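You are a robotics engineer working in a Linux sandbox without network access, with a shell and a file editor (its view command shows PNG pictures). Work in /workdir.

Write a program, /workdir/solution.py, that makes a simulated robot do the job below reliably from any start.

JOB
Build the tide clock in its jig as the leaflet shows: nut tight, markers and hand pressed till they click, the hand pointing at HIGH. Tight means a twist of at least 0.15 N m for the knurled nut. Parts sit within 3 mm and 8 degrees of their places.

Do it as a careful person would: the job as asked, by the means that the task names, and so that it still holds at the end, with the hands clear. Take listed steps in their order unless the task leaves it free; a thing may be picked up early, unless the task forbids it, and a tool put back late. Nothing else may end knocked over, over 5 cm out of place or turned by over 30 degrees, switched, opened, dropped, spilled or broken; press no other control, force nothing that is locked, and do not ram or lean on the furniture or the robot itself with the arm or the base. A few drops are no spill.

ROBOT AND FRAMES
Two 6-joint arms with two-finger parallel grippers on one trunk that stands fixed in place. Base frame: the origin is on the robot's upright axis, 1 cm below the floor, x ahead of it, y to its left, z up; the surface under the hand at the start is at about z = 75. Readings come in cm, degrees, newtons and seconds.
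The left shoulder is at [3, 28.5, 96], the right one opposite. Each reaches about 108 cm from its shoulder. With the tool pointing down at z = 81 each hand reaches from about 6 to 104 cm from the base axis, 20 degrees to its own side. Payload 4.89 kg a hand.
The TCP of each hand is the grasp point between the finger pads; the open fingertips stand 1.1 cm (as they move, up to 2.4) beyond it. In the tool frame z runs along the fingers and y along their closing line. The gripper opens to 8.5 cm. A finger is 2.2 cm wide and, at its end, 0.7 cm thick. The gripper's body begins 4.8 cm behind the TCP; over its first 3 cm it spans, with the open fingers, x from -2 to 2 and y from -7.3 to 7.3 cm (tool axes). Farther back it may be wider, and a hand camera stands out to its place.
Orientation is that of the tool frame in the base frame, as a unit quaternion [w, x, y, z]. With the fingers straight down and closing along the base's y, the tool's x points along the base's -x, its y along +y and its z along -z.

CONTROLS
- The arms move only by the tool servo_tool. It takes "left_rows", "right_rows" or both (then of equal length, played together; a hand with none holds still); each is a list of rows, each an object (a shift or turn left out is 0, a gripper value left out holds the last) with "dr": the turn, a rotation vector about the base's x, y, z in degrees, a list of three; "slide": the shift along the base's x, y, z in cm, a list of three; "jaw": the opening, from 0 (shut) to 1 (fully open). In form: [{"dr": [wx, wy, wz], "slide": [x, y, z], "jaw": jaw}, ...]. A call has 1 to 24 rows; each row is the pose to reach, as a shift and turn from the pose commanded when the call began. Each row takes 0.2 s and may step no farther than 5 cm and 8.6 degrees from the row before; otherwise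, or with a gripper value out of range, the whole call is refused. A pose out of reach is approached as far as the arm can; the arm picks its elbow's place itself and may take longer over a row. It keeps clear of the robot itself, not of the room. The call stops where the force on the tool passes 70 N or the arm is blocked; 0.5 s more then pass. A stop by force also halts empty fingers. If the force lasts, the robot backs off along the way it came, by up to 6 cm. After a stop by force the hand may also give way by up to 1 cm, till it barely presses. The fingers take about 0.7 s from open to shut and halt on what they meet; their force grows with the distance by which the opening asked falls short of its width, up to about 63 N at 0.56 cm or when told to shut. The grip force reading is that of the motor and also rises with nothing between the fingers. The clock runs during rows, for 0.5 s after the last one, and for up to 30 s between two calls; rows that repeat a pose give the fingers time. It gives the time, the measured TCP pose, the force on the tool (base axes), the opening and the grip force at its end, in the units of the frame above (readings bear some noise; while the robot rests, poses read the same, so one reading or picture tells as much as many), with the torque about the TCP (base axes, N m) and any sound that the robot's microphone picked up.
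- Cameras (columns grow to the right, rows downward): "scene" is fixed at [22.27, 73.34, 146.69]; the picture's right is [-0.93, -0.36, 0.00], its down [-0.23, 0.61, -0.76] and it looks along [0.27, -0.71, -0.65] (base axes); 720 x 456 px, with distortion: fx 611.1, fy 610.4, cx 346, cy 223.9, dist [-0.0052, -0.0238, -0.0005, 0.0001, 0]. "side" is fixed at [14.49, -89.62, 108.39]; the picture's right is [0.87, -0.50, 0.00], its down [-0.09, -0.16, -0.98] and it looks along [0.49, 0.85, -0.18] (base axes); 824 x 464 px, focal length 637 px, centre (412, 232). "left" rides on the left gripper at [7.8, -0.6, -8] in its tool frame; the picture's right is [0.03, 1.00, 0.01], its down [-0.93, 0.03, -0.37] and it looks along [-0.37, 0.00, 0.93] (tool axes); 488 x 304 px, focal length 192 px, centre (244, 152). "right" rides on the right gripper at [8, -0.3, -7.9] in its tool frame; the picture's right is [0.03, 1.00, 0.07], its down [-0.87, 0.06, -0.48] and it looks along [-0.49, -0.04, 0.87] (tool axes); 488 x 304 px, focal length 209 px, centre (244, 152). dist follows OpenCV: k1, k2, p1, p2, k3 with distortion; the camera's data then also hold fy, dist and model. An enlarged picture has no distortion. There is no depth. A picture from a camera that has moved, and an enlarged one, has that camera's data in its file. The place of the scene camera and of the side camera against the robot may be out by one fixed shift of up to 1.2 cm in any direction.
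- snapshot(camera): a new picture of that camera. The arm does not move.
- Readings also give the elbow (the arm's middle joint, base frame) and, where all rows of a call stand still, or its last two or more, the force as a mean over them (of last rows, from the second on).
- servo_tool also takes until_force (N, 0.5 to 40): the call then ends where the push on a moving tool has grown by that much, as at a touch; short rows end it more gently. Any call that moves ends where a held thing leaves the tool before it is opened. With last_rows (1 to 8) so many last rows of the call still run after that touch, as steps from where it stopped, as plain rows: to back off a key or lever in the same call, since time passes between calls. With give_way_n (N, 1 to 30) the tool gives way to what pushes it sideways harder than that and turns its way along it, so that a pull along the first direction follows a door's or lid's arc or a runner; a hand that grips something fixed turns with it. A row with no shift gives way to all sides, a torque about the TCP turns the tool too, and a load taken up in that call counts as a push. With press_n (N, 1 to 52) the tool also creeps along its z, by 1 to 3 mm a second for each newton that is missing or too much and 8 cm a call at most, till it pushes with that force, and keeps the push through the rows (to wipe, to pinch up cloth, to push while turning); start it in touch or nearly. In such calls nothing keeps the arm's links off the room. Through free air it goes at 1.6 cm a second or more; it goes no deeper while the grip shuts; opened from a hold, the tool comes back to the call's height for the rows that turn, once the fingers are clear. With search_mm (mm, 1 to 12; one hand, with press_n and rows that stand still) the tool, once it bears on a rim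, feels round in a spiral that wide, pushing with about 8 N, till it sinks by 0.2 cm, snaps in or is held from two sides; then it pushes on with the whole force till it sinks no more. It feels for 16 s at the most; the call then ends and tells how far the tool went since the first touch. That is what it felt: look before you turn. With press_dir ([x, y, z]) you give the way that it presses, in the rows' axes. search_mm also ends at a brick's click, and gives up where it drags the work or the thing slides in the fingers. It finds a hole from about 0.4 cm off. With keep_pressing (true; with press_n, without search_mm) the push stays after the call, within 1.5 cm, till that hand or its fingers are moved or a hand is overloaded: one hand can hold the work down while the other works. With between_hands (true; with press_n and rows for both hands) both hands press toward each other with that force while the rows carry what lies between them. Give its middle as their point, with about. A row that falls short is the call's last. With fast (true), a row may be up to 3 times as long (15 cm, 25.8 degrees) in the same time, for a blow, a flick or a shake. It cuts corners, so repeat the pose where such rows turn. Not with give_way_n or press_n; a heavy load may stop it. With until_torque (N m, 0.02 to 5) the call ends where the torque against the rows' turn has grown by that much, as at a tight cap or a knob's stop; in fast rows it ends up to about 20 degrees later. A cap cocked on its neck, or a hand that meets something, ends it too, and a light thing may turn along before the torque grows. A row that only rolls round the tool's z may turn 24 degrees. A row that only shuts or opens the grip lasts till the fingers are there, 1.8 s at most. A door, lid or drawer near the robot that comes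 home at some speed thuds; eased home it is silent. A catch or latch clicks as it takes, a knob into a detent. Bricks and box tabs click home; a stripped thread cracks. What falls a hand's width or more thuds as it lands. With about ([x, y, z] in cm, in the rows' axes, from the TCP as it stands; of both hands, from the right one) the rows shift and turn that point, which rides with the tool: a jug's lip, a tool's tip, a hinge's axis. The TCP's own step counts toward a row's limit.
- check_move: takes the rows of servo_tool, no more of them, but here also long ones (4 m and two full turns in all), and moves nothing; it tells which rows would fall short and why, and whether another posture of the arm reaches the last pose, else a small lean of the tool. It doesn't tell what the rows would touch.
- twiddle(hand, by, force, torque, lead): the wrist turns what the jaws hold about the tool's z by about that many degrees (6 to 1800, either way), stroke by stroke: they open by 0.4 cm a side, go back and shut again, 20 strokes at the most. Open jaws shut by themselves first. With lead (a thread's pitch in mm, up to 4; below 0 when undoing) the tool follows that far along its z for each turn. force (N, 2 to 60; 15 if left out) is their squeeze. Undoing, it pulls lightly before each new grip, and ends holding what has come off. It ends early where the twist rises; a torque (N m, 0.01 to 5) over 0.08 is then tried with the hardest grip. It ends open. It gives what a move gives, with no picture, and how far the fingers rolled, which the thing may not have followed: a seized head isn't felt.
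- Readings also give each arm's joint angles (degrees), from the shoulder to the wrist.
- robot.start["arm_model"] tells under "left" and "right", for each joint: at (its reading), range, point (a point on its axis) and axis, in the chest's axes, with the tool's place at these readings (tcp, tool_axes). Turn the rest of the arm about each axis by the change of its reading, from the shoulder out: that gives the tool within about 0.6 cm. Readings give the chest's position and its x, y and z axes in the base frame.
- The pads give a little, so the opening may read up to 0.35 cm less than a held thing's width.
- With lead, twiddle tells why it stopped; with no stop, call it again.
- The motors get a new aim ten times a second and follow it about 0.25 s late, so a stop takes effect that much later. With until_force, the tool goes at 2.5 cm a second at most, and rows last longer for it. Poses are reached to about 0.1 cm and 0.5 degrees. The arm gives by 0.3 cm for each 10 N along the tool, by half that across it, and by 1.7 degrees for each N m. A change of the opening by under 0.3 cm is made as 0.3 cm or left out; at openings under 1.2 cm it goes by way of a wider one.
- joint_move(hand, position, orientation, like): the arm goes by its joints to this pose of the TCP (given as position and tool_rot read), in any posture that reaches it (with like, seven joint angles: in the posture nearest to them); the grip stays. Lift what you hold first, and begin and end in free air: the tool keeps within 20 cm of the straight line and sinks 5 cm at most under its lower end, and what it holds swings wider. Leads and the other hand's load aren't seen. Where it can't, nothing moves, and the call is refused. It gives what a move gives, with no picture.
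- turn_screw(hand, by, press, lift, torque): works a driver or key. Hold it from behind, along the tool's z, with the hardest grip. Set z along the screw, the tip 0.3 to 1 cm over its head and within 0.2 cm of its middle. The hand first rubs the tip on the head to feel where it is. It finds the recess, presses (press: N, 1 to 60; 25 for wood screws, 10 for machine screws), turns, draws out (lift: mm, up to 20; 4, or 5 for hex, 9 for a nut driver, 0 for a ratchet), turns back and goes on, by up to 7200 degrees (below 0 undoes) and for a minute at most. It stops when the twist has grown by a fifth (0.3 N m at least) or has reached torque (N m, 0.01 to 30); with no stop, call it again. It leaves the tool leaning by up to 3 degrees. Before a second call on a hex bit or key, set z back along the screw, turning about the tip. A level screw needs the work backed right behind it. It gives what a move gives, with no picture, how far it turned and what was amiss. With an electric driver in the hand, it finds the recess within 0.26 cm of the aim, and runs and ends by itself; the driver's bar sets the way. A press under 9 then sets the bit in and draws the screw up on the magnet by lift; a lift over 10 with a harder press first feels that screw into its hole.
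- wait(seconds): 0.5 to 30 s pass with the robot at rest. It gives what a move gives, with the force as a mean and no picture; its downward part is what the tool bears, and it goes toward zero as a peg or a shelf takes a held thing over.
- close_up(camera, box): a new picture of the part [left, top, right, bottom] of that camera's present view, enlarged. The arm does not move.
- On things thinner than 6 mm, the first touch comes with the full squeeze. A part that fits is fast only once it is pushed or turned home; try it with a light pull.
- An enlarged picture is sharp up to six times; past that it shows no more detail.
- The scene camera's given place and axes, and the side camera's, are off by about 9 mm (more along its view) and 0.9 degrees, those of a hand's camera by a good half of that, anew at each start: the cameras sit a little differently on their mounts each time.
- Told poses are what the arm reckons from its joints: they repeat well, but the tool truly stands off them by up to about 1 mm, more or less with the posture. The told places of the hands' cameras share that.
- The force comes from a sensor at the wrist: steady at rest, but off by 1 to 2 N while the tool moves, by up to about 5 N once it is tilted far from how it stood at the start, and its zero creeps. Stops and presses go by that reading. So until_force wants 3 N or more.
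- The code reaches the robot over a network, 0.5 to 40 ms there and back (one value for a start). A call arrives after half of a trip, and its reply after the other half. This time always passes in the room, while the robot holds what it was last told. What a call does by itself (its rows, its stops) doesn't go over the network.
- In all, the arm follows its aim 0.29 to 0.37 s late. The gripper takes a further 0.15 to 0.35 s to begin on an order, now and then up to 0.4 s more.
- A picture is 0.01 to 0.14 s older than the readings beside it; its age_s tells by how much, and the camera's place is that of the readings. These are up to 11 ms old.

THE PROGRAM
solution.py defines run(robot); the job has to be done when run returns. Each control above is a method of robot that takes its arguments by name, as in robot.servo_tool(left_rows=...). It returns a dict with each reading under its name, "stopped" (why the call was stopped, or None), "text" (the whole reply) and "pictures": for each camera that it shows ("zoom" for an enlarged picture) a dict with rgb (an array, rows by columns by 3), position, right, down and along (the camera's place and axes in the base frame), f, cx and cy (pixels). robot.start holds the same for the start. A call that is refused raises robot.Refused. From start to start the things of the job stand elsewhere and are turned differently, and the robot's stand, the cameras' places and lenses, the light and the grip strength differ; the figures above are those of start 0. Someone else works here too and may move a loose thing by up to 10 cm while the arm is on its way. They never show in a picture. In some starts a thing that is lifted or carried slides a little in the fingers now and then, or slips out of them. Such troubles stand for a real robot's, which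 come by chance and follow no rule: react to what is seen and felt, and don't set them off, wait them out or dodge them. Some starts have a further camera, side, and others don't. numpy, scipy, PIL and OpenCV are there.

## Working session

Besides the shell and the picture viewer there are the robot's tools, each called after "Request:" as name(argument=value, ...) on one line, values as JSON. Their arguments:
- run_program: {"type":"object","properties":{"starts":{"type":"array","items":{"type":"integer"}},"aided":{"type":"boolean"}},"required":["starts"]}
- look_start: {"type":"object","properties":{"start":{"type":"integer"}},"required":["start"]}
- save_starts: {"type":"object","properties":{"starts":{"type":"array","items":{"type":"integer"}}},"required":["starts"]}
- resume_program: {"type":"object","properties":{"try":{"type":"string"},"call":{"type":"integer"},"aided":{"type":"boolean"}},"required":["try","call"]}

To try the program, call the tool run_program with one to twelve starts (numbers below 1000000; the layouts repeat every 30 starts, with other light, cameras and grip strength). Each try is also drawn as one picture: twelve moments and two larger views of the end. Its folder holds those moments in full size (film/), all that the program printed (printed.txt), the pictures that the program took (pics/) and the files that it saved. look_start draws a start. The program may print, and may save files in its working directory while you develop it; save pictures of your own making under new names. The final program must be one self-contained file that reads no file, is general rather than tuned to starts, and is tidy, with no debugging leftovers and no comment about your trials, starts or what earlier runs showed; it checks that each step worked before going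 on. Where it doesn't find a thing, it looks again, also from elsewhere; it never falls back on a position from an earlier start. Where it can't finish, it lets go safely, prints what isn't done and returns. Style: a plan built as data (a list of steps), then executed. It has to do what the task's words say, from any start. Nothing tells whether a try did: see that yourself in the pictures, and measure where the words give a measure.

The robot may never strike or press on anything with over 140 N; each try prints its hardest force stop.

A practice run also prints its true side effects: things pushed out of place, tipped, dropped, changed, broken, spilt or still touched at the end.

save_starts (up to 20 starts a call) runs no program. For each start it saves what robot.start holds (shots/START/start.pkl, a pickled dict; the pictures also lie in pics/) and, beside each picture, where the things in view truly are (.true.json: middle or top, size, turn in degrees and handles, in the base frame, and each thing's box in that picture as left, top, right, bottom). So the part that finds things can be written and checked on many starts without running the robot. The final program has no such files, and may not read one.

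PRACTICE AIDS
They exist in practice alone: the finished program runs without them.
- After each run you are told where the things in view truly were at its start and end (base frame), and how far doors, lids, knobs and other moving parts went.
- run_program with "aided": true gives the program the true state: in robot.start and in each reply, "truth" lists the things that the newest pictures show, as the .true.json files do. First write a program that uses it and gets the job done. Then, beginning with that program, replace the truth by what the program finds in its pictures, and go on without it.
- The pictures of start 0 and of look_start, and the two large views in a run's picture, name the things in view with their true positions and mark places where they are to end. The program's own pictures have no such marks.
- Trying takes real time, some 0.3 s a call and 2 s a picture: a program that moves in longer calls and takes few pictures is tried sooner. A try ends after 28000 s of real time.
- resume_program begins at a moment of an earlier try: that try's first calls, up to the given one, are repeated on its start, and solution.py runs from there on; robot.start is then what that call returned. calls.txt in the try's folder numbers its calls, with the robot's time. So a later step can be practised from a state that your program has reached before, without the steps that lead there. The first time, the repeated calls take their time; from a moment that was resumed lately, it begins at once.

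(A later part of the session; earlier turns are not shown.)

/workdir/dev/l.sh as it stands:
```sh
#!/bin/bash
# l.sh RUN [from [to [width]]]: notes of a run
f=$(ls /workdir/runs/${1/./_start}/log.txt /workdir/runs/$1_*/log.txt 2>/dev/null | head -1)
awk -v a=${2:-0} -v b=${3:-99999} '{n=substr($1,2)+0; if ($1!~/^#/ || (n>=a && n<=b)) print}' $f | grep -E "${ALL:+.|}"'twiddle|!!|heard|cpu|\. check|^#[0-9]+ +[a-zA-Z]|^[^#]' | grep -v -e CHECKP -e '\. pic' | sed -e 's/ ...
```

Request:
run_program(starts=[60,62,63,64,67,68,69,70,86,87])

```text
start 60: the program ran to its end; ended at 1045 s after 651 calls; force stops 0; side effects: none; picture: runs/029_start60/film.png
truly, at the start (base frame, cm): clock movement middle [39.4, 19.2, 77.3], turned 13.0 degrees; tide dial middle [58.3, 31.4, 79.7], turned -14.0 degrees; dial washer middle [55.5, -9.3, 76.4], turned -175.0 degrees; sea glass marker middle [58.5, -22.4, 76.7], turned -84.0 degrees; sea glass marker middle [51.9, -21.8, 76.2], turned 117.0 degrees; sea glass marker middle [64.5, -29.4, 75.8], turned -3.0 degrees; sea glass marker middle [64.3, -14.8, 76.7], turned -51.0 degrees; sea glass marker middle [68.7, -15.6, 76.7], turned -166.0 degrees; sea glass marker middle [69.2, -3.8, 75.8], turned 72.0 degrees; sea glass marker middle [56.2, -15.4, 76.2], turned 2.0 degrees; sea glass marker middle [67.2, -24.0, 76.7], turned -150.0 degrees; sea glass marker middle [69.4, -11.4, 76.7], turned 20.0 degrees; sea glass marker middle [68.0, -19.8, 76.7], turned -25.0 degrees; sea glass marker middle [60.7, -9.9, 76.7], turned -138.0 degrees; sea glass marker middle [63.6, -19.0, 76.7], turned 121.0 degrees; knurled nut middle [41.9, -2.0, 75.4], turned 170.0 degrees
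truly, at the end (base frame, cm): clock movement middle [60.9, 8.1, 78.5], turned -89.0 degrees; tide dial middle [59.7, 8.1, 78.3], turned -88.0 degrees; dial washer middle [59.8, 8.0, 78.9], turned -162.0 degrees; sea glass marker middle [66.4, 8.3, 79.0], turned -52.0 degrees; sea glass marker middle [56.5, 2.2, 79.0], turned 111.0 degrees; sea glass marker middle [63.2, 2.4, 79.0], turned -178.0 degrees; sea glass marker middle [59.9, 1.4, 79.0], turned -49.0 degrees; sea glass marker middle [65.6, 4.9, 79.0], turned -133.0 degrees; sea glass marker middle [54.0, 4.6, 79.0], turned 92.0 degrees; sea glass marker middle [53.0, 7.9, 79.0], turned 122.0 degrees; sea glass marker middle [65.4, 11.6, 79.0], turned -148.0 degrees; sea glass marker middle [53.8, 11.3, 79.0], turned -29.0 degrees; sea glass marker middle [59.5, 14.8, 79.0], turned -38.0 degrees; sea glass marker middle [56.2, 13.8, 79.0], turned -77.0 degrees; sea glass marker middle [62.9, 14.0, 79.0], turned 137.0 degrees; knurled nut middle [59.8, 8.1, 79.5], turned 68.0 degrees
press the aqua marker in at 7 o'clock: the aqua marker is no longer where it was
press the aqua marker in at 7 o'clock: the aqua marker is no longer where it was
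DONE

start 62: the program ran to its end; ended at 1077 s after 689 calls; force stops 0; side effects: none; picture: runs/029_start62/film.png
truly, at the start (base frame, cm): clock movement middle [28.0, 33.6, 76.1], turned 88.0 degrees; tide dial middle [48.5, 38.8, 78.5], turned -50.0 degrees; dial washer middle [43.1, -3.9, 75.1], turned 165.0 degrees; sea glass marker middle [57.9, -13.9, 75.4], turned -25.0 degrees; sea glass marker middle [45.0, -0.2, 74.4], turned 19.0 degrees; sea glass marker middle [69.0, -14.4, 74.4], turned -94.0 degrees; sea glass marker middle [53.0, -13.5, 75.4], turned -102.0 degrees; sea glass marker middle [47.8, -17.8, 75.4], turned -155.0 degrees; sea glass marker middle [63.0, 4.4, 74.4], turned 38.0 degrees; sea glass marker middle [48.5, -8.5, 75.4], turned -18.0 degrees; sea glass marker middle [48.1, -13.2, 75.4], turned -90.0 degrees; sea glass marker middle [53.7, -4.2, 75.4], turned 128.0 degrees; sea glass marker middle [64.2, -5.9, 74.4], turned -6.0 degrees; sea glass marker middle [53.3, -8.9, 75.4], turned 49.0 degrees; sea glass marker middle [63.1, -23.6, 74.4], turned 12.0 degrees; knurled nut middle [32.2, -0.6, 74.0], turned 74.0 degrees
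truly, at the end (base frame, cm): clock movement middle [49.9, 13.2, 77.4], turned -84.0 degrees; tide dial middle [48.5, 13.1, 77.1], turned -85.0 degrees; dial washer middle [48.6, 13.0, 77.9], turned 127.0 degrees; sea glass marker middle [55.8, 13.8, 78.0], turned -6.0 degrees; sea glass marker middle [42.6, 8.9, 78.0], turned 35.0 degrees; sea glass marker middle [52.8, 7.1, 78.0], turned -117.0 degrees; sea glass marker middle [49.2, 5.8, 78.0], turned -98.0 degrees; sea glass marker middle [55.2, 10.0, 78.0], turned -135.0 degrees; sea glass marker middle [45.5, 6.4, 78.0], turned 27.0 degrees; sea glass marker middle [41.2, 12.4, 78.0], turned 3.0 degrees; sea glass marker middle [41.9, 16.1, 78.0], turned -55.0 degrees; sea glass marker middle [51.6, 19.7, 78.0], turned 119.0 degrees; sea glass marker middle [47.9, 20.4, 78.0], turned 124.0 degrees; sea glass marker middle [44.3, 19.1, 78.0], turned 54.0 degrees; sea glass marker middle [54.5, 17.3, 78.0], turned -69.0 degrees; knurled nut middle [48.6, 13.0, 78.4], turned -172.0 degrees
set the movement into the jig: the movement is no longer where it was
DONE

start 63: the program ran to its end; ended at 1104 s after 705 calls; force stops 0; side effects: none; picture: runs/029_start63/film.png
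truly, at the start (base frame, cm): clock movement middle [44.6, 18.4, 75.7], turned -132.0 degrees; tide dial middle [57.8, 30.4, 78.0], turned -91.0 degrees; dial washer middle [56.3, -13.9, 74.7], turned -165.0 degrees; sea glass marker middle [72.0, -16.7, 75.0], turned -28.0 degrees; sea glass marker middle [62.4, -17.5, 75.0], turned -153.0 degrees; sea glass marker middle [77.7, -27.6, 74.0], turned -14.0 degrees; sea glass marker middle [51.4, -22.6, 74.0], turned -91.0 degrees; sea glass marker middle [67.2, -17.1, 75.0], turned 144.0 degrees; sea glass marker middle [76.7, -9.8, 74.0], turned -144.0 degrees; sea glass marker middle [67.6, -21.7, 75.0], turned 63.0 degrees; sea glass marker middle [81.4, -23.2, 74.0], turned -74.0 degrees; sea glass marker middle [66.8, -12.5, 75.0], turned 110.0 degrees; sea glass marker middle [62.8, -22.1, 75.0], turned 100.0 degrees; sea glass marker middle [62.0, -13.0, 75.0], turned 37.0 degrees; sea glass marker middle [71.0, -32.9, 74.0], turned 9.0 degrees; knurled nut middle [44.2, -15.1, 73.6], turned 157.0 degrees
truly, at the end (base frame, cm): clock movement middle [64.3, 3.6, 77.0], turned -85.0 degrees; tide dial middle [63.1, 3.4, 76.7], turned -84.0 degrees; dial washer middle [63.0, 3.4, 77.4], turned -160.0 degrees; sea glass marker middle [70.2, 4.2, 77.5], turned -22.0 degrees; sea glass marker middle [69.6, 0.5, 77.5], turned -146.0 degrees; sea glass marker middle [57.2, -0.8, 77.5], turned -104.0 degrees; sea glass marker middle [62.3, 10.6, 77.5], turned -158.0 degrees; sea glass marker middle [67.3, -2.4, 77.5], turned 121.0 degrees; sea glass marker middle [60.1, -3.2, 77.5], turned -124.0 degrees; sea glass marker middle [55.9, 2.7, 77.5], turned 54.0 degrees; sea glass marker middle [68.9, 7.7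, 77.5], turned 156.0 degrees; sea glass marker middle [58.8, 9.3, 77.5], turned 132.0 degrees; sea glass marker middle [63.8, -3.8, 77.5], turned 77.0 degrees; sea glass marker middle [56.5, 6.4, 77.5], turned 73.0 degrees; sea glass marker middle [66.0, 10.0, 77.5], turned -21.0 degrees; knurled nut middle [63.0, 3.4, 78.0], turned 171.0 degrees
press the green marker in at 11 o'clock: no clear way for the right arm
DONE

start 64: the program ran to its end; ended at 1049 s after 676 calls; force stops 0; side effects: none; picture: runs/029_start64/film.png
truly, at the start (base frame, cm): clock movement middle [46.4, -4.8, 76.6], turned -8.0 degrees; tide dial middle [60.8, 15.0, 79.1], turned -41.0 degrees; dial washer middle [56.0, -22.7, 75.7], turned 17.0 degrees; sea glass marker middle [68.8, -32.0, 75.9], turned 138.0 degrees; sea glass marker middle [70.8, -22.5, 75.9], turned -167.0 degrees; sea glass marker middle [84.4, -28.2, 75.0], turned -42.0 degrees; sea glass marker middle [62.1, -43.4, 75.0], turned 36.0 degrees; sea glass marker middle [62.1, -25.0, 75.9], turned 42.0 degrees; sea glass marker middle [67.6, -27.8, 75.9], turned -10.0 degrees; sea glass marker middle [66.5, -23.7, 75.9], turned 158.0 degrees; sea glass marker middle [72.0, -26.6, 75.9], turned 77.0 degrees; sea glass marker middle [65.5, -12.0, 75.0], turned -83.0 degrees; sea glass marker middle [61.0, -20.8, 75.9], turned 165.0 degrees; sea glass marker middle [58.3, -32.3, 75.4], turned 48.0 degrees; sea glass marker middle [69.6, -18.3, 75.9], turned 152.0 degrees; knurled nut middle [47.6, -24.1, 74.6], turned 17.0 degrees
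truly, at the end (base frame, cm): clock movement middle [61.8, -0.2, 77.7], turned -87.0 degrees; tide dial middle [60.7, -0.3, 77.5], turned -87.0 degrees; dial washer middle [60.6, -0.3, 78.2], turned 41.0 degrees; sea glass marker middle [67.4, 0.0, 78.3], turned -174.0 degrees; sea glass marker middle [57.6, -6.3, 78.3], turned -133.0 degrees; sea glass marker middle [55.0, -4.0, 78.3], turned -56.0 degrees; sea glass marker middle [60.3, 6.4, 78.3], turned -33.0 degrees; sea glass marker middle [66.7, -3.4, 78.3], turned 91.0 degrees; sea glass marker middle [64.3, -6.0, 78.3], turned 23.0 degrees; sea glass marker middle [53.9, -0.7, 78.3], turned -138.0 degrees; sea glass marker middle [57.0, 5.3, 78.3], turned 110.0 degrees; sea glass marker middle [66.3, 3.3, 78.3], turned -162.0 degrees; sea glass marker middle [61.0, -7.0, 78.3], turned -147.0 degrees; sea glass marker middle [63.7, 5.7, 78.3], turned -132.0 degrees; sea glass marker middle [54.7, 2.7, 78.3], turned -160.0 degrees; knurled nut middle [60.6, -0.3, 78.7], turned -91.0 degrees
DONE

start 67: the program ran to its end; ended at 1348 s after 931 calls; force stops 1, the hardest at 86 N; side effects: none; picture: runs/029_start67/film.png
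truly, at the start (base frame, cm): clock movement middle [39.1, 25.0, 76.1], turned 143.0 degrees; tide dial middle [58.6, 32.5, 78.4], turned -82.0 degrees; dial washer middle [49.2, -8.7, 75.1], turned -8.0 degrees; sea glass marker middle [60.9, -16.2, 75.4], turned 132.0 degrees; sea glass marker middle [61.5, -20.9, 75.4], turned -4.0 degrees; sea glass marker middle [70.8, -26.7, 74.3], turned 137.0 degrees; sea glass marker middle [59.7, -6.9, 75.4], turned -10.0 degrees; sea glass marker middle [56.7, -21.5, 75.4], turned 138.0 degrees; sea glass marker middle [72.2, 5.5, 74.4], turned 47.0 degrees; sea glass marker middle [54.9, -7.6, 75.4], turned 70.0 degrees; sea glass marker middle [73.6, -12.2, 74.4], turned 176.0 degrees; sea glass marker middle [60.3, -11.6, 75.4], turned 79.0 degrees; sea glass marker middle [68.9, -11.6, 74.4], turned 64.0 degrees; sea glass marker middle [56.1, -16.8, 75.4], turned -51.0 degrees; sea glass marker middle [55.5, -12.2, 75.4], turned 1.0 degrees; knurled nut middle [48.0, -12.0, 74.4], turned 48.0 degrees
truly, at the end (base frame, cm): clock movement middle [59.7, 10.5, 77.3], turned -86.0 degrees; tide dial middle [58.3, 10.5, 77.1], turned -86.0 degrees; dial washer middle [58.4, 10.4, 77.8], turned -3.0 degrees; sea glass marker middle [65.6, 11.0, 77.9], turned 121.0 degrees; sea glass marker middle [62.5, 4.4, 77.9], turned 16.0 degrees; sea glass marker middle [52.3, 6.3, 77.9], turned 155.0 degrees; sea glass marker middle [58.9, 3.2, 77.9], turned -20.0 degrees; sea glass marker middle [64.9, 7.3, 77.9], turned 143.0 degrees; sea glass marker middle [55.1, 3.9, 77.9], turned -160.0 degrees; sea glass marker middle [51.0, 9.9, 77.9], turned 59.0 degrees; sea glass marker middle [64.4, 14.6, 77.9], turned 176.0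 degrees; sea glass marker middle [61.5, 17.1, 77.9], turned 93.0 degrees; sea glass marker middle [57.8, 17.8, 77.9], turned -161.0 degrees; sea glass marker middle [54.2, 16.5, 77.9], turned -31.0 degrees; sea glass marker middle [51.7, 13.7, 77.9], turned 5.0 degrees; knurled nut middle [58.4, 10.4, 78.4], turned -93.0 degrees
press the aqua marker in at 4 o'clock: the aqua marker did not click
press the aqua marker in at 4 o'clock: the right arm was stopped on its way
DONE

start 68: the program ran to its end; ended at 1131 s after 672 calls; force stops 0; side effects: none; picture: runs/029_start68/film.png
truly, at the start (base frame, cm): clock movement middle [37.4, 5.8, 75.8], turned 124.0 degrees; tide dial middle [53.6, 13.6, 78.4], turned -90.0 degrees; dial washer middle [45.7, -24.1, 74.8], turned -11.0 degrees; sea glass marker middle [56.3, -27.7, 75.1], turned -58.0 degrees; sea glass marker middle [51.6, -28.0, 75.1], turned -80.0 degrees; sea glass marker middle [52.1, -37.1, 75.1], turned 55.0 degrees; sea glass marker middle [56.9, -36.9, 75.1], turned -149.0 degrees; sea glass marker middle [73.6, -34.2, 74.2], turned -160.0 degrees; sea glass marker middle [56.1, -23.1, 75.1], turned 7.0 degrees; sea glass marker middle [56.6, -32.3, 75.1], turned 163.0 degrees; sea glass marker middle [51.8, -32.6, 75.1], turned 46.0 degrees; sea glass marker middle [63.8, -19.0, 74.2], turned 150.0 degrees; sea glass marker middle [68.8, -32.3, 74.2], turned 149.0 degrees; sea glass marker middle [45.5, -17.7, 74.4], turned -97.0 degrees; sea glass marker middle [69.7, -40.1, 74.2], turned 6.0 degrees; knurled nut middle [46.6, -27.4, 74.2], turned 49.0 degrees
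truly, at the end (base frame, cm): clock movement middle [55.8, -6.0, 77.1], turned -92.0 degrees; tide dial middle [54.6, -6.1, 76.8], turned -92.0 degrees; dial washer middle [54.5, -6.0, 77.5], turned 57.0 degrees; sea glass marker middle [61.8, -6.3, 77.6], turned 14.0 degrees; sea glass marker middle [60.7, -9.9, 77.6], turned 9.0 degrees; sea glass marker middle [58.0, -12.4, 77.6], turned 129.0 degrees; sea glass marker middle [54.3, -13.2, 77.6], turned -105.0 degrees; sea glass marker middle [48.2, -9.4, 77.6], turned 149.0 degrees; sea glass marker middle [50.8, -12.1, 77.6], turned 20.0 degrees; sea glass marker middle [47.4, -5.8, 77.6], turned -169.0 degrees; sea glass marker middle [48.5, -2.2, 77.6], turned 104.0 degrees; sea glass marker middle [51.2, 0.3, 77.6], turned -151.0 degrees; sea glass marker middle [54.9, 1.1, 77.6], turned -106.0 degrees; sea glass marker middle [58.4, 0.0, 77.6], turned -76.0 degrees; sea glass marker middle [60.9, -2.7, 77.6], turned -76.0 degrees; knurled nut middle [54.5, -6.0, 78.1], turned -152.0 degrees
press the aqua marker in at 8 o'clock: the fingers met something beside the aqua marker
press the aqua marker in at 8 o'clock: the fingers met something beside the aqua marker
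press the aqua marker in at 10 o'clock: the aqua marker was not gripped
DONE

start 69: the program ran to its end; ended at 1034 s after 647 calls; force stops 0; side effects: none; picture: runs/029_start69/film.png
truly, at the start (base frame, cm): clock movement middle [37.7, 16.9, 75.6], turned -130.0 degrees; tide dial middle [57.7, 18.2, 78.1], turned 21.0 degrees; dial washer middle [46.6, -14.3, 74.6], turned 174.0 degrees; sea glass marker middle [50.2, -20.2, 74.9], turned -10.0 degrees; sea glass marker middle [48.5, -24.4, 74.9], turned -135.0 degrees; sea glass marker middle [51.9, -39.5, 74.0], turned -71.0 degrees; sea glass marker middle [61.6, -34.9, 74.0], turned 101.0 degrees; sea glass marker middle [69.5, -30.4, 74.0], turned -96.0 degrees; sea glass marker middle [51.8, -16.1, 74.9], turned -72.0 degrees; sea glass marker middle [54.5, -21.9, 74.9], turned -131.0 degrees; sea glass marker middle [58.8, -23.6, 74.9], turned -174.0 degrees; sea glass marker middle [52.9, -26.1, 74.9], turned -60.0 degrees; sea glass marker middle [56.1, -17.8, 74.9], turned -127.0 degrees; sea glass marker middle [60.5, -19.5, 74.9], turned 82.0 degrees; sea glass marker middle [66.0, -38.1, 73.9], turned -108.0 degrees; knurled nut middle [44.1, -23.7, 74.0], turned -90.0 degrees
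truly, at the end (base frame, cm): clock movement middle [55.8, 0.9, 76.8], turned -95.0 degrees; tide dial middle [54.5, 1.0, 76.5], turned -95.0 degrees; dial washer middle [54.5, 1.0, 77.3], turned 180.0 degrees; sea glass marker middle [61.5, 0.4, 77.3], turned -15.0 degrees; sea glass marker middle [60.3, -3.0, 77.3], turned -79.0 degrees; sea glass marker middle [48.2, -2.0, 77.3], turned -50.0 degrees; sea glass marker middle [55.1, 8.0, 77.3], turned 163.0 degrees; sea glass marker middle [50.6, -4.7, 77.3], turned -119.0 degrees; sea glass marker middle [57.5, -5.3, 77.3], turned -62.0 degrees; sea glass marker middle [47.6, 1.6, 77.3], turned -105.0 degrees; sea glass marker middle [51.6, 7.3, 77.3], turned -168.0 degrees; sea glass marker middle [48.8, 5.0, 77.3], turned -20.0 degrees; sea glass marker middle [54.0, -6.0, 77.3], turned -116.0 degrees; sea glass marker middle [58.5, 6.7, 77.3], turned 78.0 degrees; sea glass marker middle [60.9, 4.0, 77.3], turned -65.0 degrees; knurled nut middle [54.5, 1.0, 77.8], turned -127.0 degrees
DONE

start 70: the program ran to its end; ended at 1053 s after 666 calls; force stops 0; side effects: none; picture: runs/029_start70/film.png
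truly, at the start (base frame, cm): clock movement middle [47.0, 24.9, 76.5], turned -167.0 degrees; tide dial middle [65.1, 28.1, 79.0], turned -172.0 degrees; dial washer middle [49.7, -12.0, 75.6], turned -150.0 degrees; sea glass marker middle [56.7, -19.4, 75.9], turned 69.0 degrees; sea glass marker middle [55.0, -10.6, 75.9], turned 70.0 degrees; sea glass marker middle [57.7, -34.5, 74.9], turned -179.0 degrees; sea glass marker middle [49.9, -31.0, 74.9], turned -39.0 degrees; sea glass marker middle [60.5, -14.1, 75.9], turned -114.0 degrees; sea glass marker middle [61.3, -18.5, 75.9], turned -148.0 degrees; sea glass marker middle [64.2, -8.8, 75.9], turned -93.0 degrees; sea glass marker middle [79.2, -21.3, 74.9], turned 110.0 degrees; sea glass marker middle [59.6, -9.7, 75.9], turned -22.0 degrees; sea glass marker middle [73.4, -20.7, 74.9], turned 71.0 degrees; sea glass marker middle [55.9, -15.0, 75.9], turned 168.0 degrees; sea glass marker middle [73.6, -25.2, 74.9], turned 158.0 degrees; knurled nut middle [52.4, -17.1, 74.9], turned -156.0 degrees
truly, at the end (base frame, cm): clock movement middle [61.8, 7.9, 77.8], turned -93.0 degrees; tide dial middle [60.6, 8.0, 77.5], turned -93.0 degrees; dial washer middle [60.6, 8.0, 78.2], turned -139.0 degrees; sea glass marker middle [67.7, 7.6, 78.3], turned 127.0 degrees; sea glass marker middle [66.5, 4.2, 78.3], turned 67.0 degrees; sea glass marker middle [54.3, 4.8, 78.3], turned -64.0 degrees; sea glass marker middle [60.2, 1.0, 78.3], turned -153.0 degrees; sea glass marker middle [63.8, 1.7, 78.3], turned -147.0 degrees; sea glass marker middle [56.8, 2.1, 78.3], turned -166.0 degrees; sea glass marker middle [53.6, 8.4, 78.3], turned -65.0 degrees; sea glass marker middle [64.5, 13.9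, 78.3], turned -77.0 degrees; sea glass marker middle [57.4, 14.3, 78.3], turned -10.0 degrees; sea glass marker middle [61.0, 15.1, 78.3], turned 76.0 degrees; sea glass marker middle [54.7, 11.9, 78.3], turned -164.0 degrees; sea glass marker middle [66.9, 11.2, 78.3], turned -117.0 degrees; knurled nut middle [60.6, 8.0, 78.8], turned -14.0 degrees
DONE

start 86: the program ran to its end; ended at 1117 s after 681 calls; force stops 0; side effects: none; picture: runs/029_start86/film.png
truly, at the start (base frame, cm): clock movement middle [54.2, 31.8, 76.2], turned 36.0 degrees; tide dial middle [70.4, 23.9, 78.6], turned -153.0 degrees; dial washer middle [59.6, -12.8, 75.3], turned 7.0 degrees; sea glass marker middle [64.3, -21.6, 75.6], turned 93.0 degrees; sea glass marker middle [53.6, -3.9, 74.6], turned 177.0 degrees; sea glass marker middle [69.8, -34.9, 74.6], turned -9.0 degrees; sea glass marker middle [66.0, -31.4, 74.6], turned -63.0 degrees; sea glass marker middle [69.3, -17.6, 75.6], turned -84.0 degrees; sea glass marker middle [79.6, -11.3, 74.6], turned 46.0 degrees; sea glass marker middle [68.5, -26.4, 75.6], turned 25.0 degrees; sea glass marker middle [76.4, -24.9, 75.0], turned -94.0 degrees; sea glass marker middle [66.9, -8.4, 74.6], turned 168.0 degrees; sea glass marker middle [82.2, -22.7, 74.6], turned -105.0 degrees; sea glass marker middle [64.7, -17.2, 75.6], turned -114.0 degrees; sea glass marker middle [68.9, -22.0, 75.6], turned 98.0 degrees; knurled nut middle [53.4, -14.4, 74.2], turned 0.0 degrees
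truly, at the end (base frame, cm): clock movement middle [68.8, 3.9, 77.4], turned -95.0 degrees; tide dial middle [67.7, 3.9, 77.2], turned -95.0 degrees; dial washer middle [67.6, 4.0, 77.9], turned 16.0 degrees; sea glass marker middle [74.5, 3.3, 78.0], turned 88.0 degrees; sea glass marker middle [61.4, 1.0, 78.0], turned 176.0 degrees; sea glass marker middle [63.7, -1.8, 78.0], turned 102.0 degrees; sea glass marker middle [68.2, 10.8, 78.0], turned 100.0 degrees; sea glass marker middle [73.3, -0.1, 78.0], turned -58.0 degrees; sea glass marker middle [70.6, -2.4, 78.0], turned 175.0 degrees; sea glass marker middle [60.8, 4.5, 78.0], turned 5.0 degrees; sea glass marker middle [73.9, 6.8, 78.0], turned 25.0 degrees; sea glass marker middle [71.6, 9.6, 78.0], turned -80.0 degrees; sea glass marker middle [67.1, -3.0, 78.0], turned -170.0 degrees; sea glass marker middle [62.0, 7.8, 78.0], turned -74.0 degrees; sea glass marker middle [64.7, 10.2, 78.0], turned 123.0 degrees; knurled nut middle [67.6, 4.0, 78.4], turned 46.0 degrees
DONE

start 87: the program ran to its end; ended at 1108 s after 699 calls; force stops 0; side effects: none; picture: runs/029_start87/film.png
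truly, at the start (base frame, cm): clock movement middle [69.9, 29.2, 76.2], turned -24.0 degrees; tide dial middle [84.7, 36.0, 78.7], turned -170.0 degrees; dial washer middle [75.9, -13.3, 75.3], turned 160.0 degrees; sea glass marker middle [79.3, -27.1, 75.5], turned 51.0 degrees; sea glass marker middle [66.6, -6.4, 74.6], turned -143.0 degrees; sea glass marker middle [88.6, -28.5, 75.5], turned -16.0 degrees; sea glass marker middle [85.3, -18.9, 75.5], turned 132.0 degrees; sea glass marker middle [89.2, -24.1, 75.5], turned -115.0 degrees; sea glass marker middle [88.3, -5.6, 74.6], turned 13.0 degrees; sea glass marker middle [83.9, -27.8, 75.5], turned 101.0 degrees; sea glass marker middle [89.9, -19.6, 75.5], turned 139.0 degrees; sea glass marker middle [77.9, -5.4, 74.6], turned -155.0 degrees; sea glass marker middle [84.6, -23.4, 75.5], turned 24.0 degrees; sea glass marker middle [74.8, -19.0, 75.0], turned 56.0 degrees; sea glass marker middle [80.6, -18.2, 75.5], turned -141.0 degrees; knurled nut middle [61.4, -2.6, 74.2], turned 129.0 degrees
truly, at the end (base frame, cm): clock movement middle [81.3, 6.8, 77.5], turned -92.0 degrees; tide dial middle [80.1, 6.8, 77.2], turned -92.0 degrees; dial washer middle [80.0, 6.8, 77.9], turned 171.0 degrees; sea glass marker middle [87.1, 6.5, 78.0], turned 78.0 degrees; sea glass marker middle [73.8, 3.6, 78.0], turned 102.0 degrees; sea glass marker middle [86.0, 3.0, 78.0], turned -3.0 degrees; sea glass marker middle [80.4, 13.8, 78.0], turned 161.0 degrees; sea glass marker middle [83.3, 0.6, 78.0], turned -117.0 degrees; sea glass marker middle [76.3, 0.9, 78.0], turned -96.0 degrees; sea glass marker middle [73.1, 7.1, 78.0], turned 129.0 degrees; sea glass marker middle [76.8, 13.0, 78.0],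 turned 167.0 degrees; sea glass marker middle [83.9, 12.7, 78.0], turned 178.0 degrees; sea glass marker middle [79.8, -0.2, 78.0], turned -8.0 degrees; sea glass marker middle [86.3, 10.0, 78.0], turned -78.0 degrees; sea glass marker middle [74.2, 10.6, 78.0], turned -113.0 degrees; knurled nut middle [80.0, 6.8, 78.5], turned 30.0 degrees
DONE
```

```bash
cd /workdir && ls && ls runs | tail -15 && wc -l src/* && ALL=1 dev/l.sh 029.67 | grep -n -i -E "click|stopped|force|setback|again" | head -80
```

```text
__pycache__
dev
pics
runs
shots
solution.py
src
start0
v
025_start57
025_start58
025_start59
027_start57
028_start57
029_start60
029_start62
029_start63
029_start64
029_start67
029_start68
029_start69
029_start70
029_start86
029_start87
    22 src/00_head.py
   116 src/10_geom.py
    71 src/15_shapes.py
   261 src/20_view.py
   213 src/30_find.py
   187 src/35_parts.py
   211 src/40_arm.py
   178 src/45_bench.py
   290 src/50_survey.py
   301 src/60_handle.py
   168 src/65_dial.py
   236 src/70_job.py
    22 src/80_run.py
  2276 total
13:#28 . t28.3 {'until_force': 4} L[55.19 33.1 81.39] F[0. 0. 0.1] T[-0.02 0. 0.03] w0.0 g30.1 {'stopped': 'stopped in row 15 (left hand): FORCE'}
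34:#61 . t63.5 {'until_force': 4} L[39.86 25.96 76.2 ] F[ 0.2 -0.2 0.5] T[0. 0.02 0.02] w7.03 g0.0 
63:#96 . t108.3 {'until_force': 5} L[70.52 34.24 78.54] F[-0.7 -0.7 0.4] T[ 0.07 -0.13 -0.01] w7.0 g0.1 R[46.55 30.75 78.55] F[ 0.9 -0.5 0.5] T[0.06 0.13 0.01] w7.03 g0.1 
107:#146 . t185.3 {'until_force': 4} R[56.09 8. 80.09] F[0. 0. 1.2] T[-0.02 0. 0.02] w0.0 g36.6 {'stopped': 'stopped in row 14 (right hand): FORCE'}
146:#170 . t210.3 {'until_force': 4} R[49.21 -8.77 77.15] F[ 0.2 -0.3 0.6] T[0.03 0.04 0.02] w3.24 g0.1 
175:#200 . t246.0 {'until_force': 4} R[ 48.07 -12. 76.57] F[0.1 0. 0.6] T[0. 0.01 0. ] w3.4 g0.1 
195:#217 . t395.0 twiddle R[58.48 10.42 80.74] F[ 0.3 -0.1 0.5] T[0.02 0.05 0.02] w3.48 g0.1 {'stopped': 'the twist at the wrist rose to the torque asked for', 'fingers rolle
207:#233 . t414.0 {'until_force': 4} R[ 61.02 -16.25 77.82] F[ 0.2 -0.1 0.6] T[0.01 0.03 0. ] w2.92 g0.1 
226:#250 . t436.9 {'until_force': 4} R[65.77 11.06 81.67] F[0.1 0. 1.2] T[-0.01 0.03 0. ] w0.0 g40.7 {'stopped': 'stopped in row 13 (right hand): FORCE'}
239:#261 . t448.8 {'until_force': 4} R[59.73 -6.91 77.81] F[0.4 0. 0.5] T[-0.01 0.07 0. ] w2.88 g0.1 
258:#278 . t471.8 {'until_force': 4} R[59.03 3.18 81.68] F[ 0.1 -0.2 1.6] T[0.04 0.03 0. ] w0.0 g41.6 {'stopped': 'stopped in row 14 (right hand): FORCE'}
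270:#288 . t482.0 {'until_force': 4} R[54.87 -7.64 77.74] F[-0.1 -0.2 0.4] T[ 0.04 -0.03 -0.02] w2.88 g0.1 
289:#305 . t505.4 {'until_force': 4} R[51.11 9.85 81.68] F[ 0. -0.4 2.2] T[ 0.05 -0.02 -0.01] w0.0 g41.3 {'stopped': 'stopped in row 14 (right hand): FORCE'}
304:#320 . t525.7 {'until_force': 4} R[ 69.48 -11.72 76.32] F[ 0.4 -0.1 1.1] T[0.02 0.06 0.01] w3.19 g0.2 
310:#325 . t538.1 {'until_force': 4} R[ 47.14 -31.51 76.13] F[-0.1 0.1 0.6] T[ 0.02 -0.04 0. ] w2.56 g50.8 {'stopped': 'stopped in row 14 (right hand): FORCE'}
320:#339 . t559.2 {'until_force': 4} R[ 49.54 -31.85 75.84] F[-2. 0.5 -0.2] T[-0.08 -0.08 0.16] w2.88 g0.0 
337:#354 . t582.8 {'until_force': 4} R[57.78 17.84 81.68] F[ 0.2 -0.1 2. ] T[-0.02 0. 0. ] w0.0 g41.5 {'stopped': 'stopped in row 14 (right hand): FORCE'}
349:#364 . t594.2 {'until_force': 4} R[ 56.76 -21.6 77.8 ] F[0.4 0.2 0.6] T[-0.02 0.07 -0.01] w2.88 g0.2 
368:#381 . t617.6 {'until_force': 4} R[65.09 7.36 81.67] F[0.5 0. 1.1] T[-0.02 0.1 0.01] w0.0 g41.2 {'stopped': 'stopped in row 13 (right hand): FORCE'}
380:#391 . t628.9 {'until_force': 4} R[ 61.6 -20.87 77.8 ] F[ 0.7 -0.2 0.6] T[0.02 0.12 0.01] w2.88 g0.1 
399:#408 . t651.4 {'until_force': 4} R[62.63 4.41 81.66] F[0.1 0. 2.1] T[0.03 0.03 0.03] w0.0 g41.0 {'stopped': 'stopped in row 13 (right hand): FORCE'}
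414:#424 . t675.9 {'until_force': 4} R[ 72.05 -25.46 76.11] F[-0.9 0.3 0. ] T[-0.06 -0.07 0.13] w2.95 g0.1 
565:#550 . t839.9 {'until_force': 4} R[55.33 3.84 82.56] F[ 1. -0.3 1.4] T[0.05 0.09 0.01] w0.0 g40.9 {'stopped': 'stopped in row 10 (right hand): FORCE'}
578:#562 !! . t851.9 R[55.98 3.84 81.18] F[ 2.1 -0.8 2.6] T[0.05 0.16 0.01] w0.0 g40.9 {'stopped': 'stopped in row 2 (right hand): the force on the tool passed its limit at 8
581:#563 SETBACK press the aqua marker in at 4 o'clock Setback('the aqua marker did not click') fit_marker press_home
585:#567 SETBACK press the aqua marker in at 4 o'clock Setback('the right arm was stopped on its way') recover is_at_seat look hover
597:#586 !! . t885.4 {'until_force': 4} R[72.72 5.11 76.45] F[ 0.6 -0.2 0.7] T[0.01 0.1 0.01] w3.72 g0.1 {'stops so far': '1, the hardest at 86 N'}
604:#592 !! . t898.6 {'until_force': 4} R[ 47.16 -31.48 76.23] F[ 1.2 -0.1 1.2] T[0.06 0.13 0. ] w2.56 g50.5 {'stopped': 'stopped in row 13 (right hand): FORCE', 'stops so fa
614:#606 !! . t918.8 {'until_force': 4} R[ 49.57 -31.84 75.95] F[-1.4 0.6 -0.4] T[-0.08 -0.04 0.13] w2.88 g0.0 {'stops so far': '1, the hardest at 86 N'}
724:#696 !! . t1035.6 {'until_force': 4} R[55.35 3.87 81.65] F[ 0.9 -0.1 2. ] T[0.06 0.15 0.02] w0.0 g40.8 {'stopped': 'stopped in row 13 (right hand): FORCE', 'stops so far'
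752:#717 !! . t1059.2 {'until_force': 4} R[52.84 1.29 80.67] F[ 0.7 -0.5 1. ] T[0.08 0.09 0.03] w3.6 g0.0 {'stops so far': '1, the hardest at 86 N'}
758:#722 !! . t1068.5 {'until_force': 4} R[ 46.85 -32.21 76.56] F[ 1.1 -0.1 0.7] T[0.02 0.16 0.02] w2.48 g50.6 {'stopped': 'stopped in row 13 (right hand): FORCE', 'stops so 
768:#736 !! . t1085.0 {'until_force': 4} R[ 47.55 -30.28 75.83] F[-1. -0.9 -0.2] T[ 0.06 -0.08 0.18] w2.92 g0.1 {'stops so far': '1, the hardest at 86 N'}
785:#751 !! . t1108.4 {'until_force': 4} R[52.46 6.25 81.67] F[0.9 0. 2.1] T[0.01 0.1 0.02] w0.0 g41.3 {'stopped': 'stopped in row 13 (right hand): FORCE', 'stops so far': '1
797:#761 !! . t1121.1 {'until_force': 4} R[ 55.44 -12.2 77.77] F[ 0.7 -0.4 0.9] T[0.06 0.08 0. ] w2.88 g0.1 {'stops so far': '1, the hardest at 86 N'}
816:#778 !! . t1144.2 {'until_force': 4} R[51.71 13.54 81.66] F[ 0.6 -0.3 1.5] T[0.05 0.08 0.01] w0.0 g41.1 {'stopped': 'stopped in row 13 (right hand): FORCE', 'stops so far
828:#788 !! . t1155.2 {'until_force': 4} R[ 56.18 -16.82 77.83] F[1.1 0. 0.5] T[0.02 0.14 0.02] w2.88 g0.0 {'stops so far': '1, the hardest at 86 N'}
847:#805 !! . t1179.2 {'until_force': 4} R[54.23 16.52 81.67] F[ 0.9 -0.8 1.6] T[0.06 0.14 0.01] w0.0 g40.8 {'stopped': 'stopped in row 14 (right hand): FORCE', 'stops so far
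859:#815 !! . t1191.2 {'until_force': 4} R[ 60.33 -11.61 77.72] F[1.4 0. 0.5] T[0.01 0.2 0.02] w2.88 g0.0 {'stops so far': '1, the hardest at 86 N'}
878:#832 !! . t1214.8 {'until_force': 4} R[61.48 17.14 81.67] F[ 0.9 -0.1 2. ] T[0. 0.14 0.03] w0.0 g41.2 {'stopped': 'stopped in row 13 (right hand): FORCE', 'stops so far':
893:#847 !! . t1233.5 {'until_force': 4} R[ 74.72 -12.3 76.12] F[0.6 0.5 0.4] T[-0.07 0.1 0.05] w2.88 g0.1 {'stops so far': '1, the hardest at 86 N'}
899:#852 !! . t1243.7 {'until_force': 4} R[ 48.48 -31.85 76.33] F[1. 0. 0.5] T[0.01 0.15 0.03] w1.8 g20.8 {'stopped': 'stopped in row 13 (right hand): FORCE', 'stops so far':
909:#866 !! . t1261.2 {'until_force': 4} R[ 49.72 -31.81 75.99] F[-1.7 0.6 -0.2] T[-0.09 -0.07 0.22] w2.92 g0.2 {'stops so far': '1, the hardest at 86 N'}
926:#881 !! . t1285.5 {'until_force': 4} R[64.39 14.73 81.68] F[ 1.2 -0.2 1.9] T[0.03 0.16 0.01] w0.0 g40.8 {'stopped': 'stopped in row 14 (right hand): FORCE', 'stops so far
941:#897 !! . t1305.0 {'until_force': 4} R[ 49.89 -20.5 76.74] F[ 1.2 -0.5 0.8] T[0.07 0.15 0.03] w2.59 g0.2 {'stops so far': '1, the hardest at 86 N'}
```

```bash
cd /workdir && cat dev/l.sh dev/p.py dev/ed.py dev/build.sh dev/res.sh; ls runs/029_start67 | head -60
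```

```text
#!/bin/bash
# l.sh RUN [from [to [width]]]: notes of a run
f=$(ls /workdir/runs/${1/./_start}/log.txt /workdir/runs/$1_*/log.txt 2>/dev/null | head -1)
awk -v a=${2:-0} -v b=${3:-99999} '{n=substr($1,2)+0; if ($1!~/^#/ || (n>=a && n<=b)) print}' $f | grep -E "${ALL:+.|}"'twiddle|!!|heard|cpu|\. check|^#[0-9]+ +[a-zA-Z]|^[^#]' | grep -v -e CHECKP -e '\. pic' | sed -e 's/ s[01]\.[0-9]*>/>/g' -e "s/{'hand.*lead': 1.0}//" -e 's/  */ /g' | cut -c1-${4:-170}
"p.py RUN COLS callno... : montage of pictures by call number"
import sys;sys.path.insert(0,'/workdir/dev')
from util import *
B=bycall(sys.argv[1]);ims=[]
for a in sys.argv[3:]:
  for n in range(int(a.split(':')[0]),int(a.split(':')[-1])+1):
    if n in B:
        im=np.array(Image.open(B[n]).convert('RGB'))
        if im.shape[1]==488: im=im[::-1,::-1].copy()
        cv2.putText(im,str(n),(3,18),0,.6,(255,255,0),2); ims.append(im)
c=int(sys.argv[2]); w=min(488,1400//c)
mont(ims,c,'/workdir/v/m.png',size=(w,w*304//488))
def sub(p,*pairs):
    p=_f(p);s=open(p).read()
    for a,b in zip(pairs[::2],pairs[1::2]):
        assert s.count(a)==1,(p,a,s.count(a)); s=s.replace(a,b)
    open(p,'w').write(s)
def cut(p,a,b,new=''):
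    p=_f(p);s=open(p).read();i=s.index(a);j=s.index(b,i+1) if b else len(s);open(p,'w').write(s[:i]+new+s[j:])
def _f(p):
    import glob
    return glob.glob(f'/workdir/src/{p}*')[0] if isinstance(p,int) or p[0].isdigit() else '/workdir/'+p
#!/bin/bash
# build.sh [dev files...]: all of src, then the dev files
cd /workdir; cat src/*.py > solution.py
for f in "$@"; do cat dev/$f.py >> solution.py; done
python -m py_compile solution.py && wc -l solution.py
#!/bin/bash
# res.sh RUNDIR K [STOP] [extra dev files]: build a program that resumes at step K
cd /workdir; f=$(ls runs/$1/ck_*_$2.pkl | tail -1); dev/build.sh trace full "${@:4}" >/dev/null
echo "_BLOB='$(base64 -w0 $f)'" >> solution.py; echo "_STOP=${3:-99}" >> solution.py; echo $f
calls.txt
ck_126_2.pkl
ck_165_3.pkl
ck_189_4.pkl
ck_228_5.pkl
ck_256_6.pkl
ck_283_7.pkl
ck_310_8.pkl
ck_359_9.pkl
ck_386_10.pkl
ck_413_11.pkl
ck_47_0.pkl
ck_701_12.pkl
ck_756_13.pkl
ck_783_14.pkl
ck_80_1.pkl
ck_810_15.pkl
ck_837_16.pkl
ck_886_17.pkl
ck_925_18.pkl
film
film.png
log.txt
pics
printed.txt
solution.py
```

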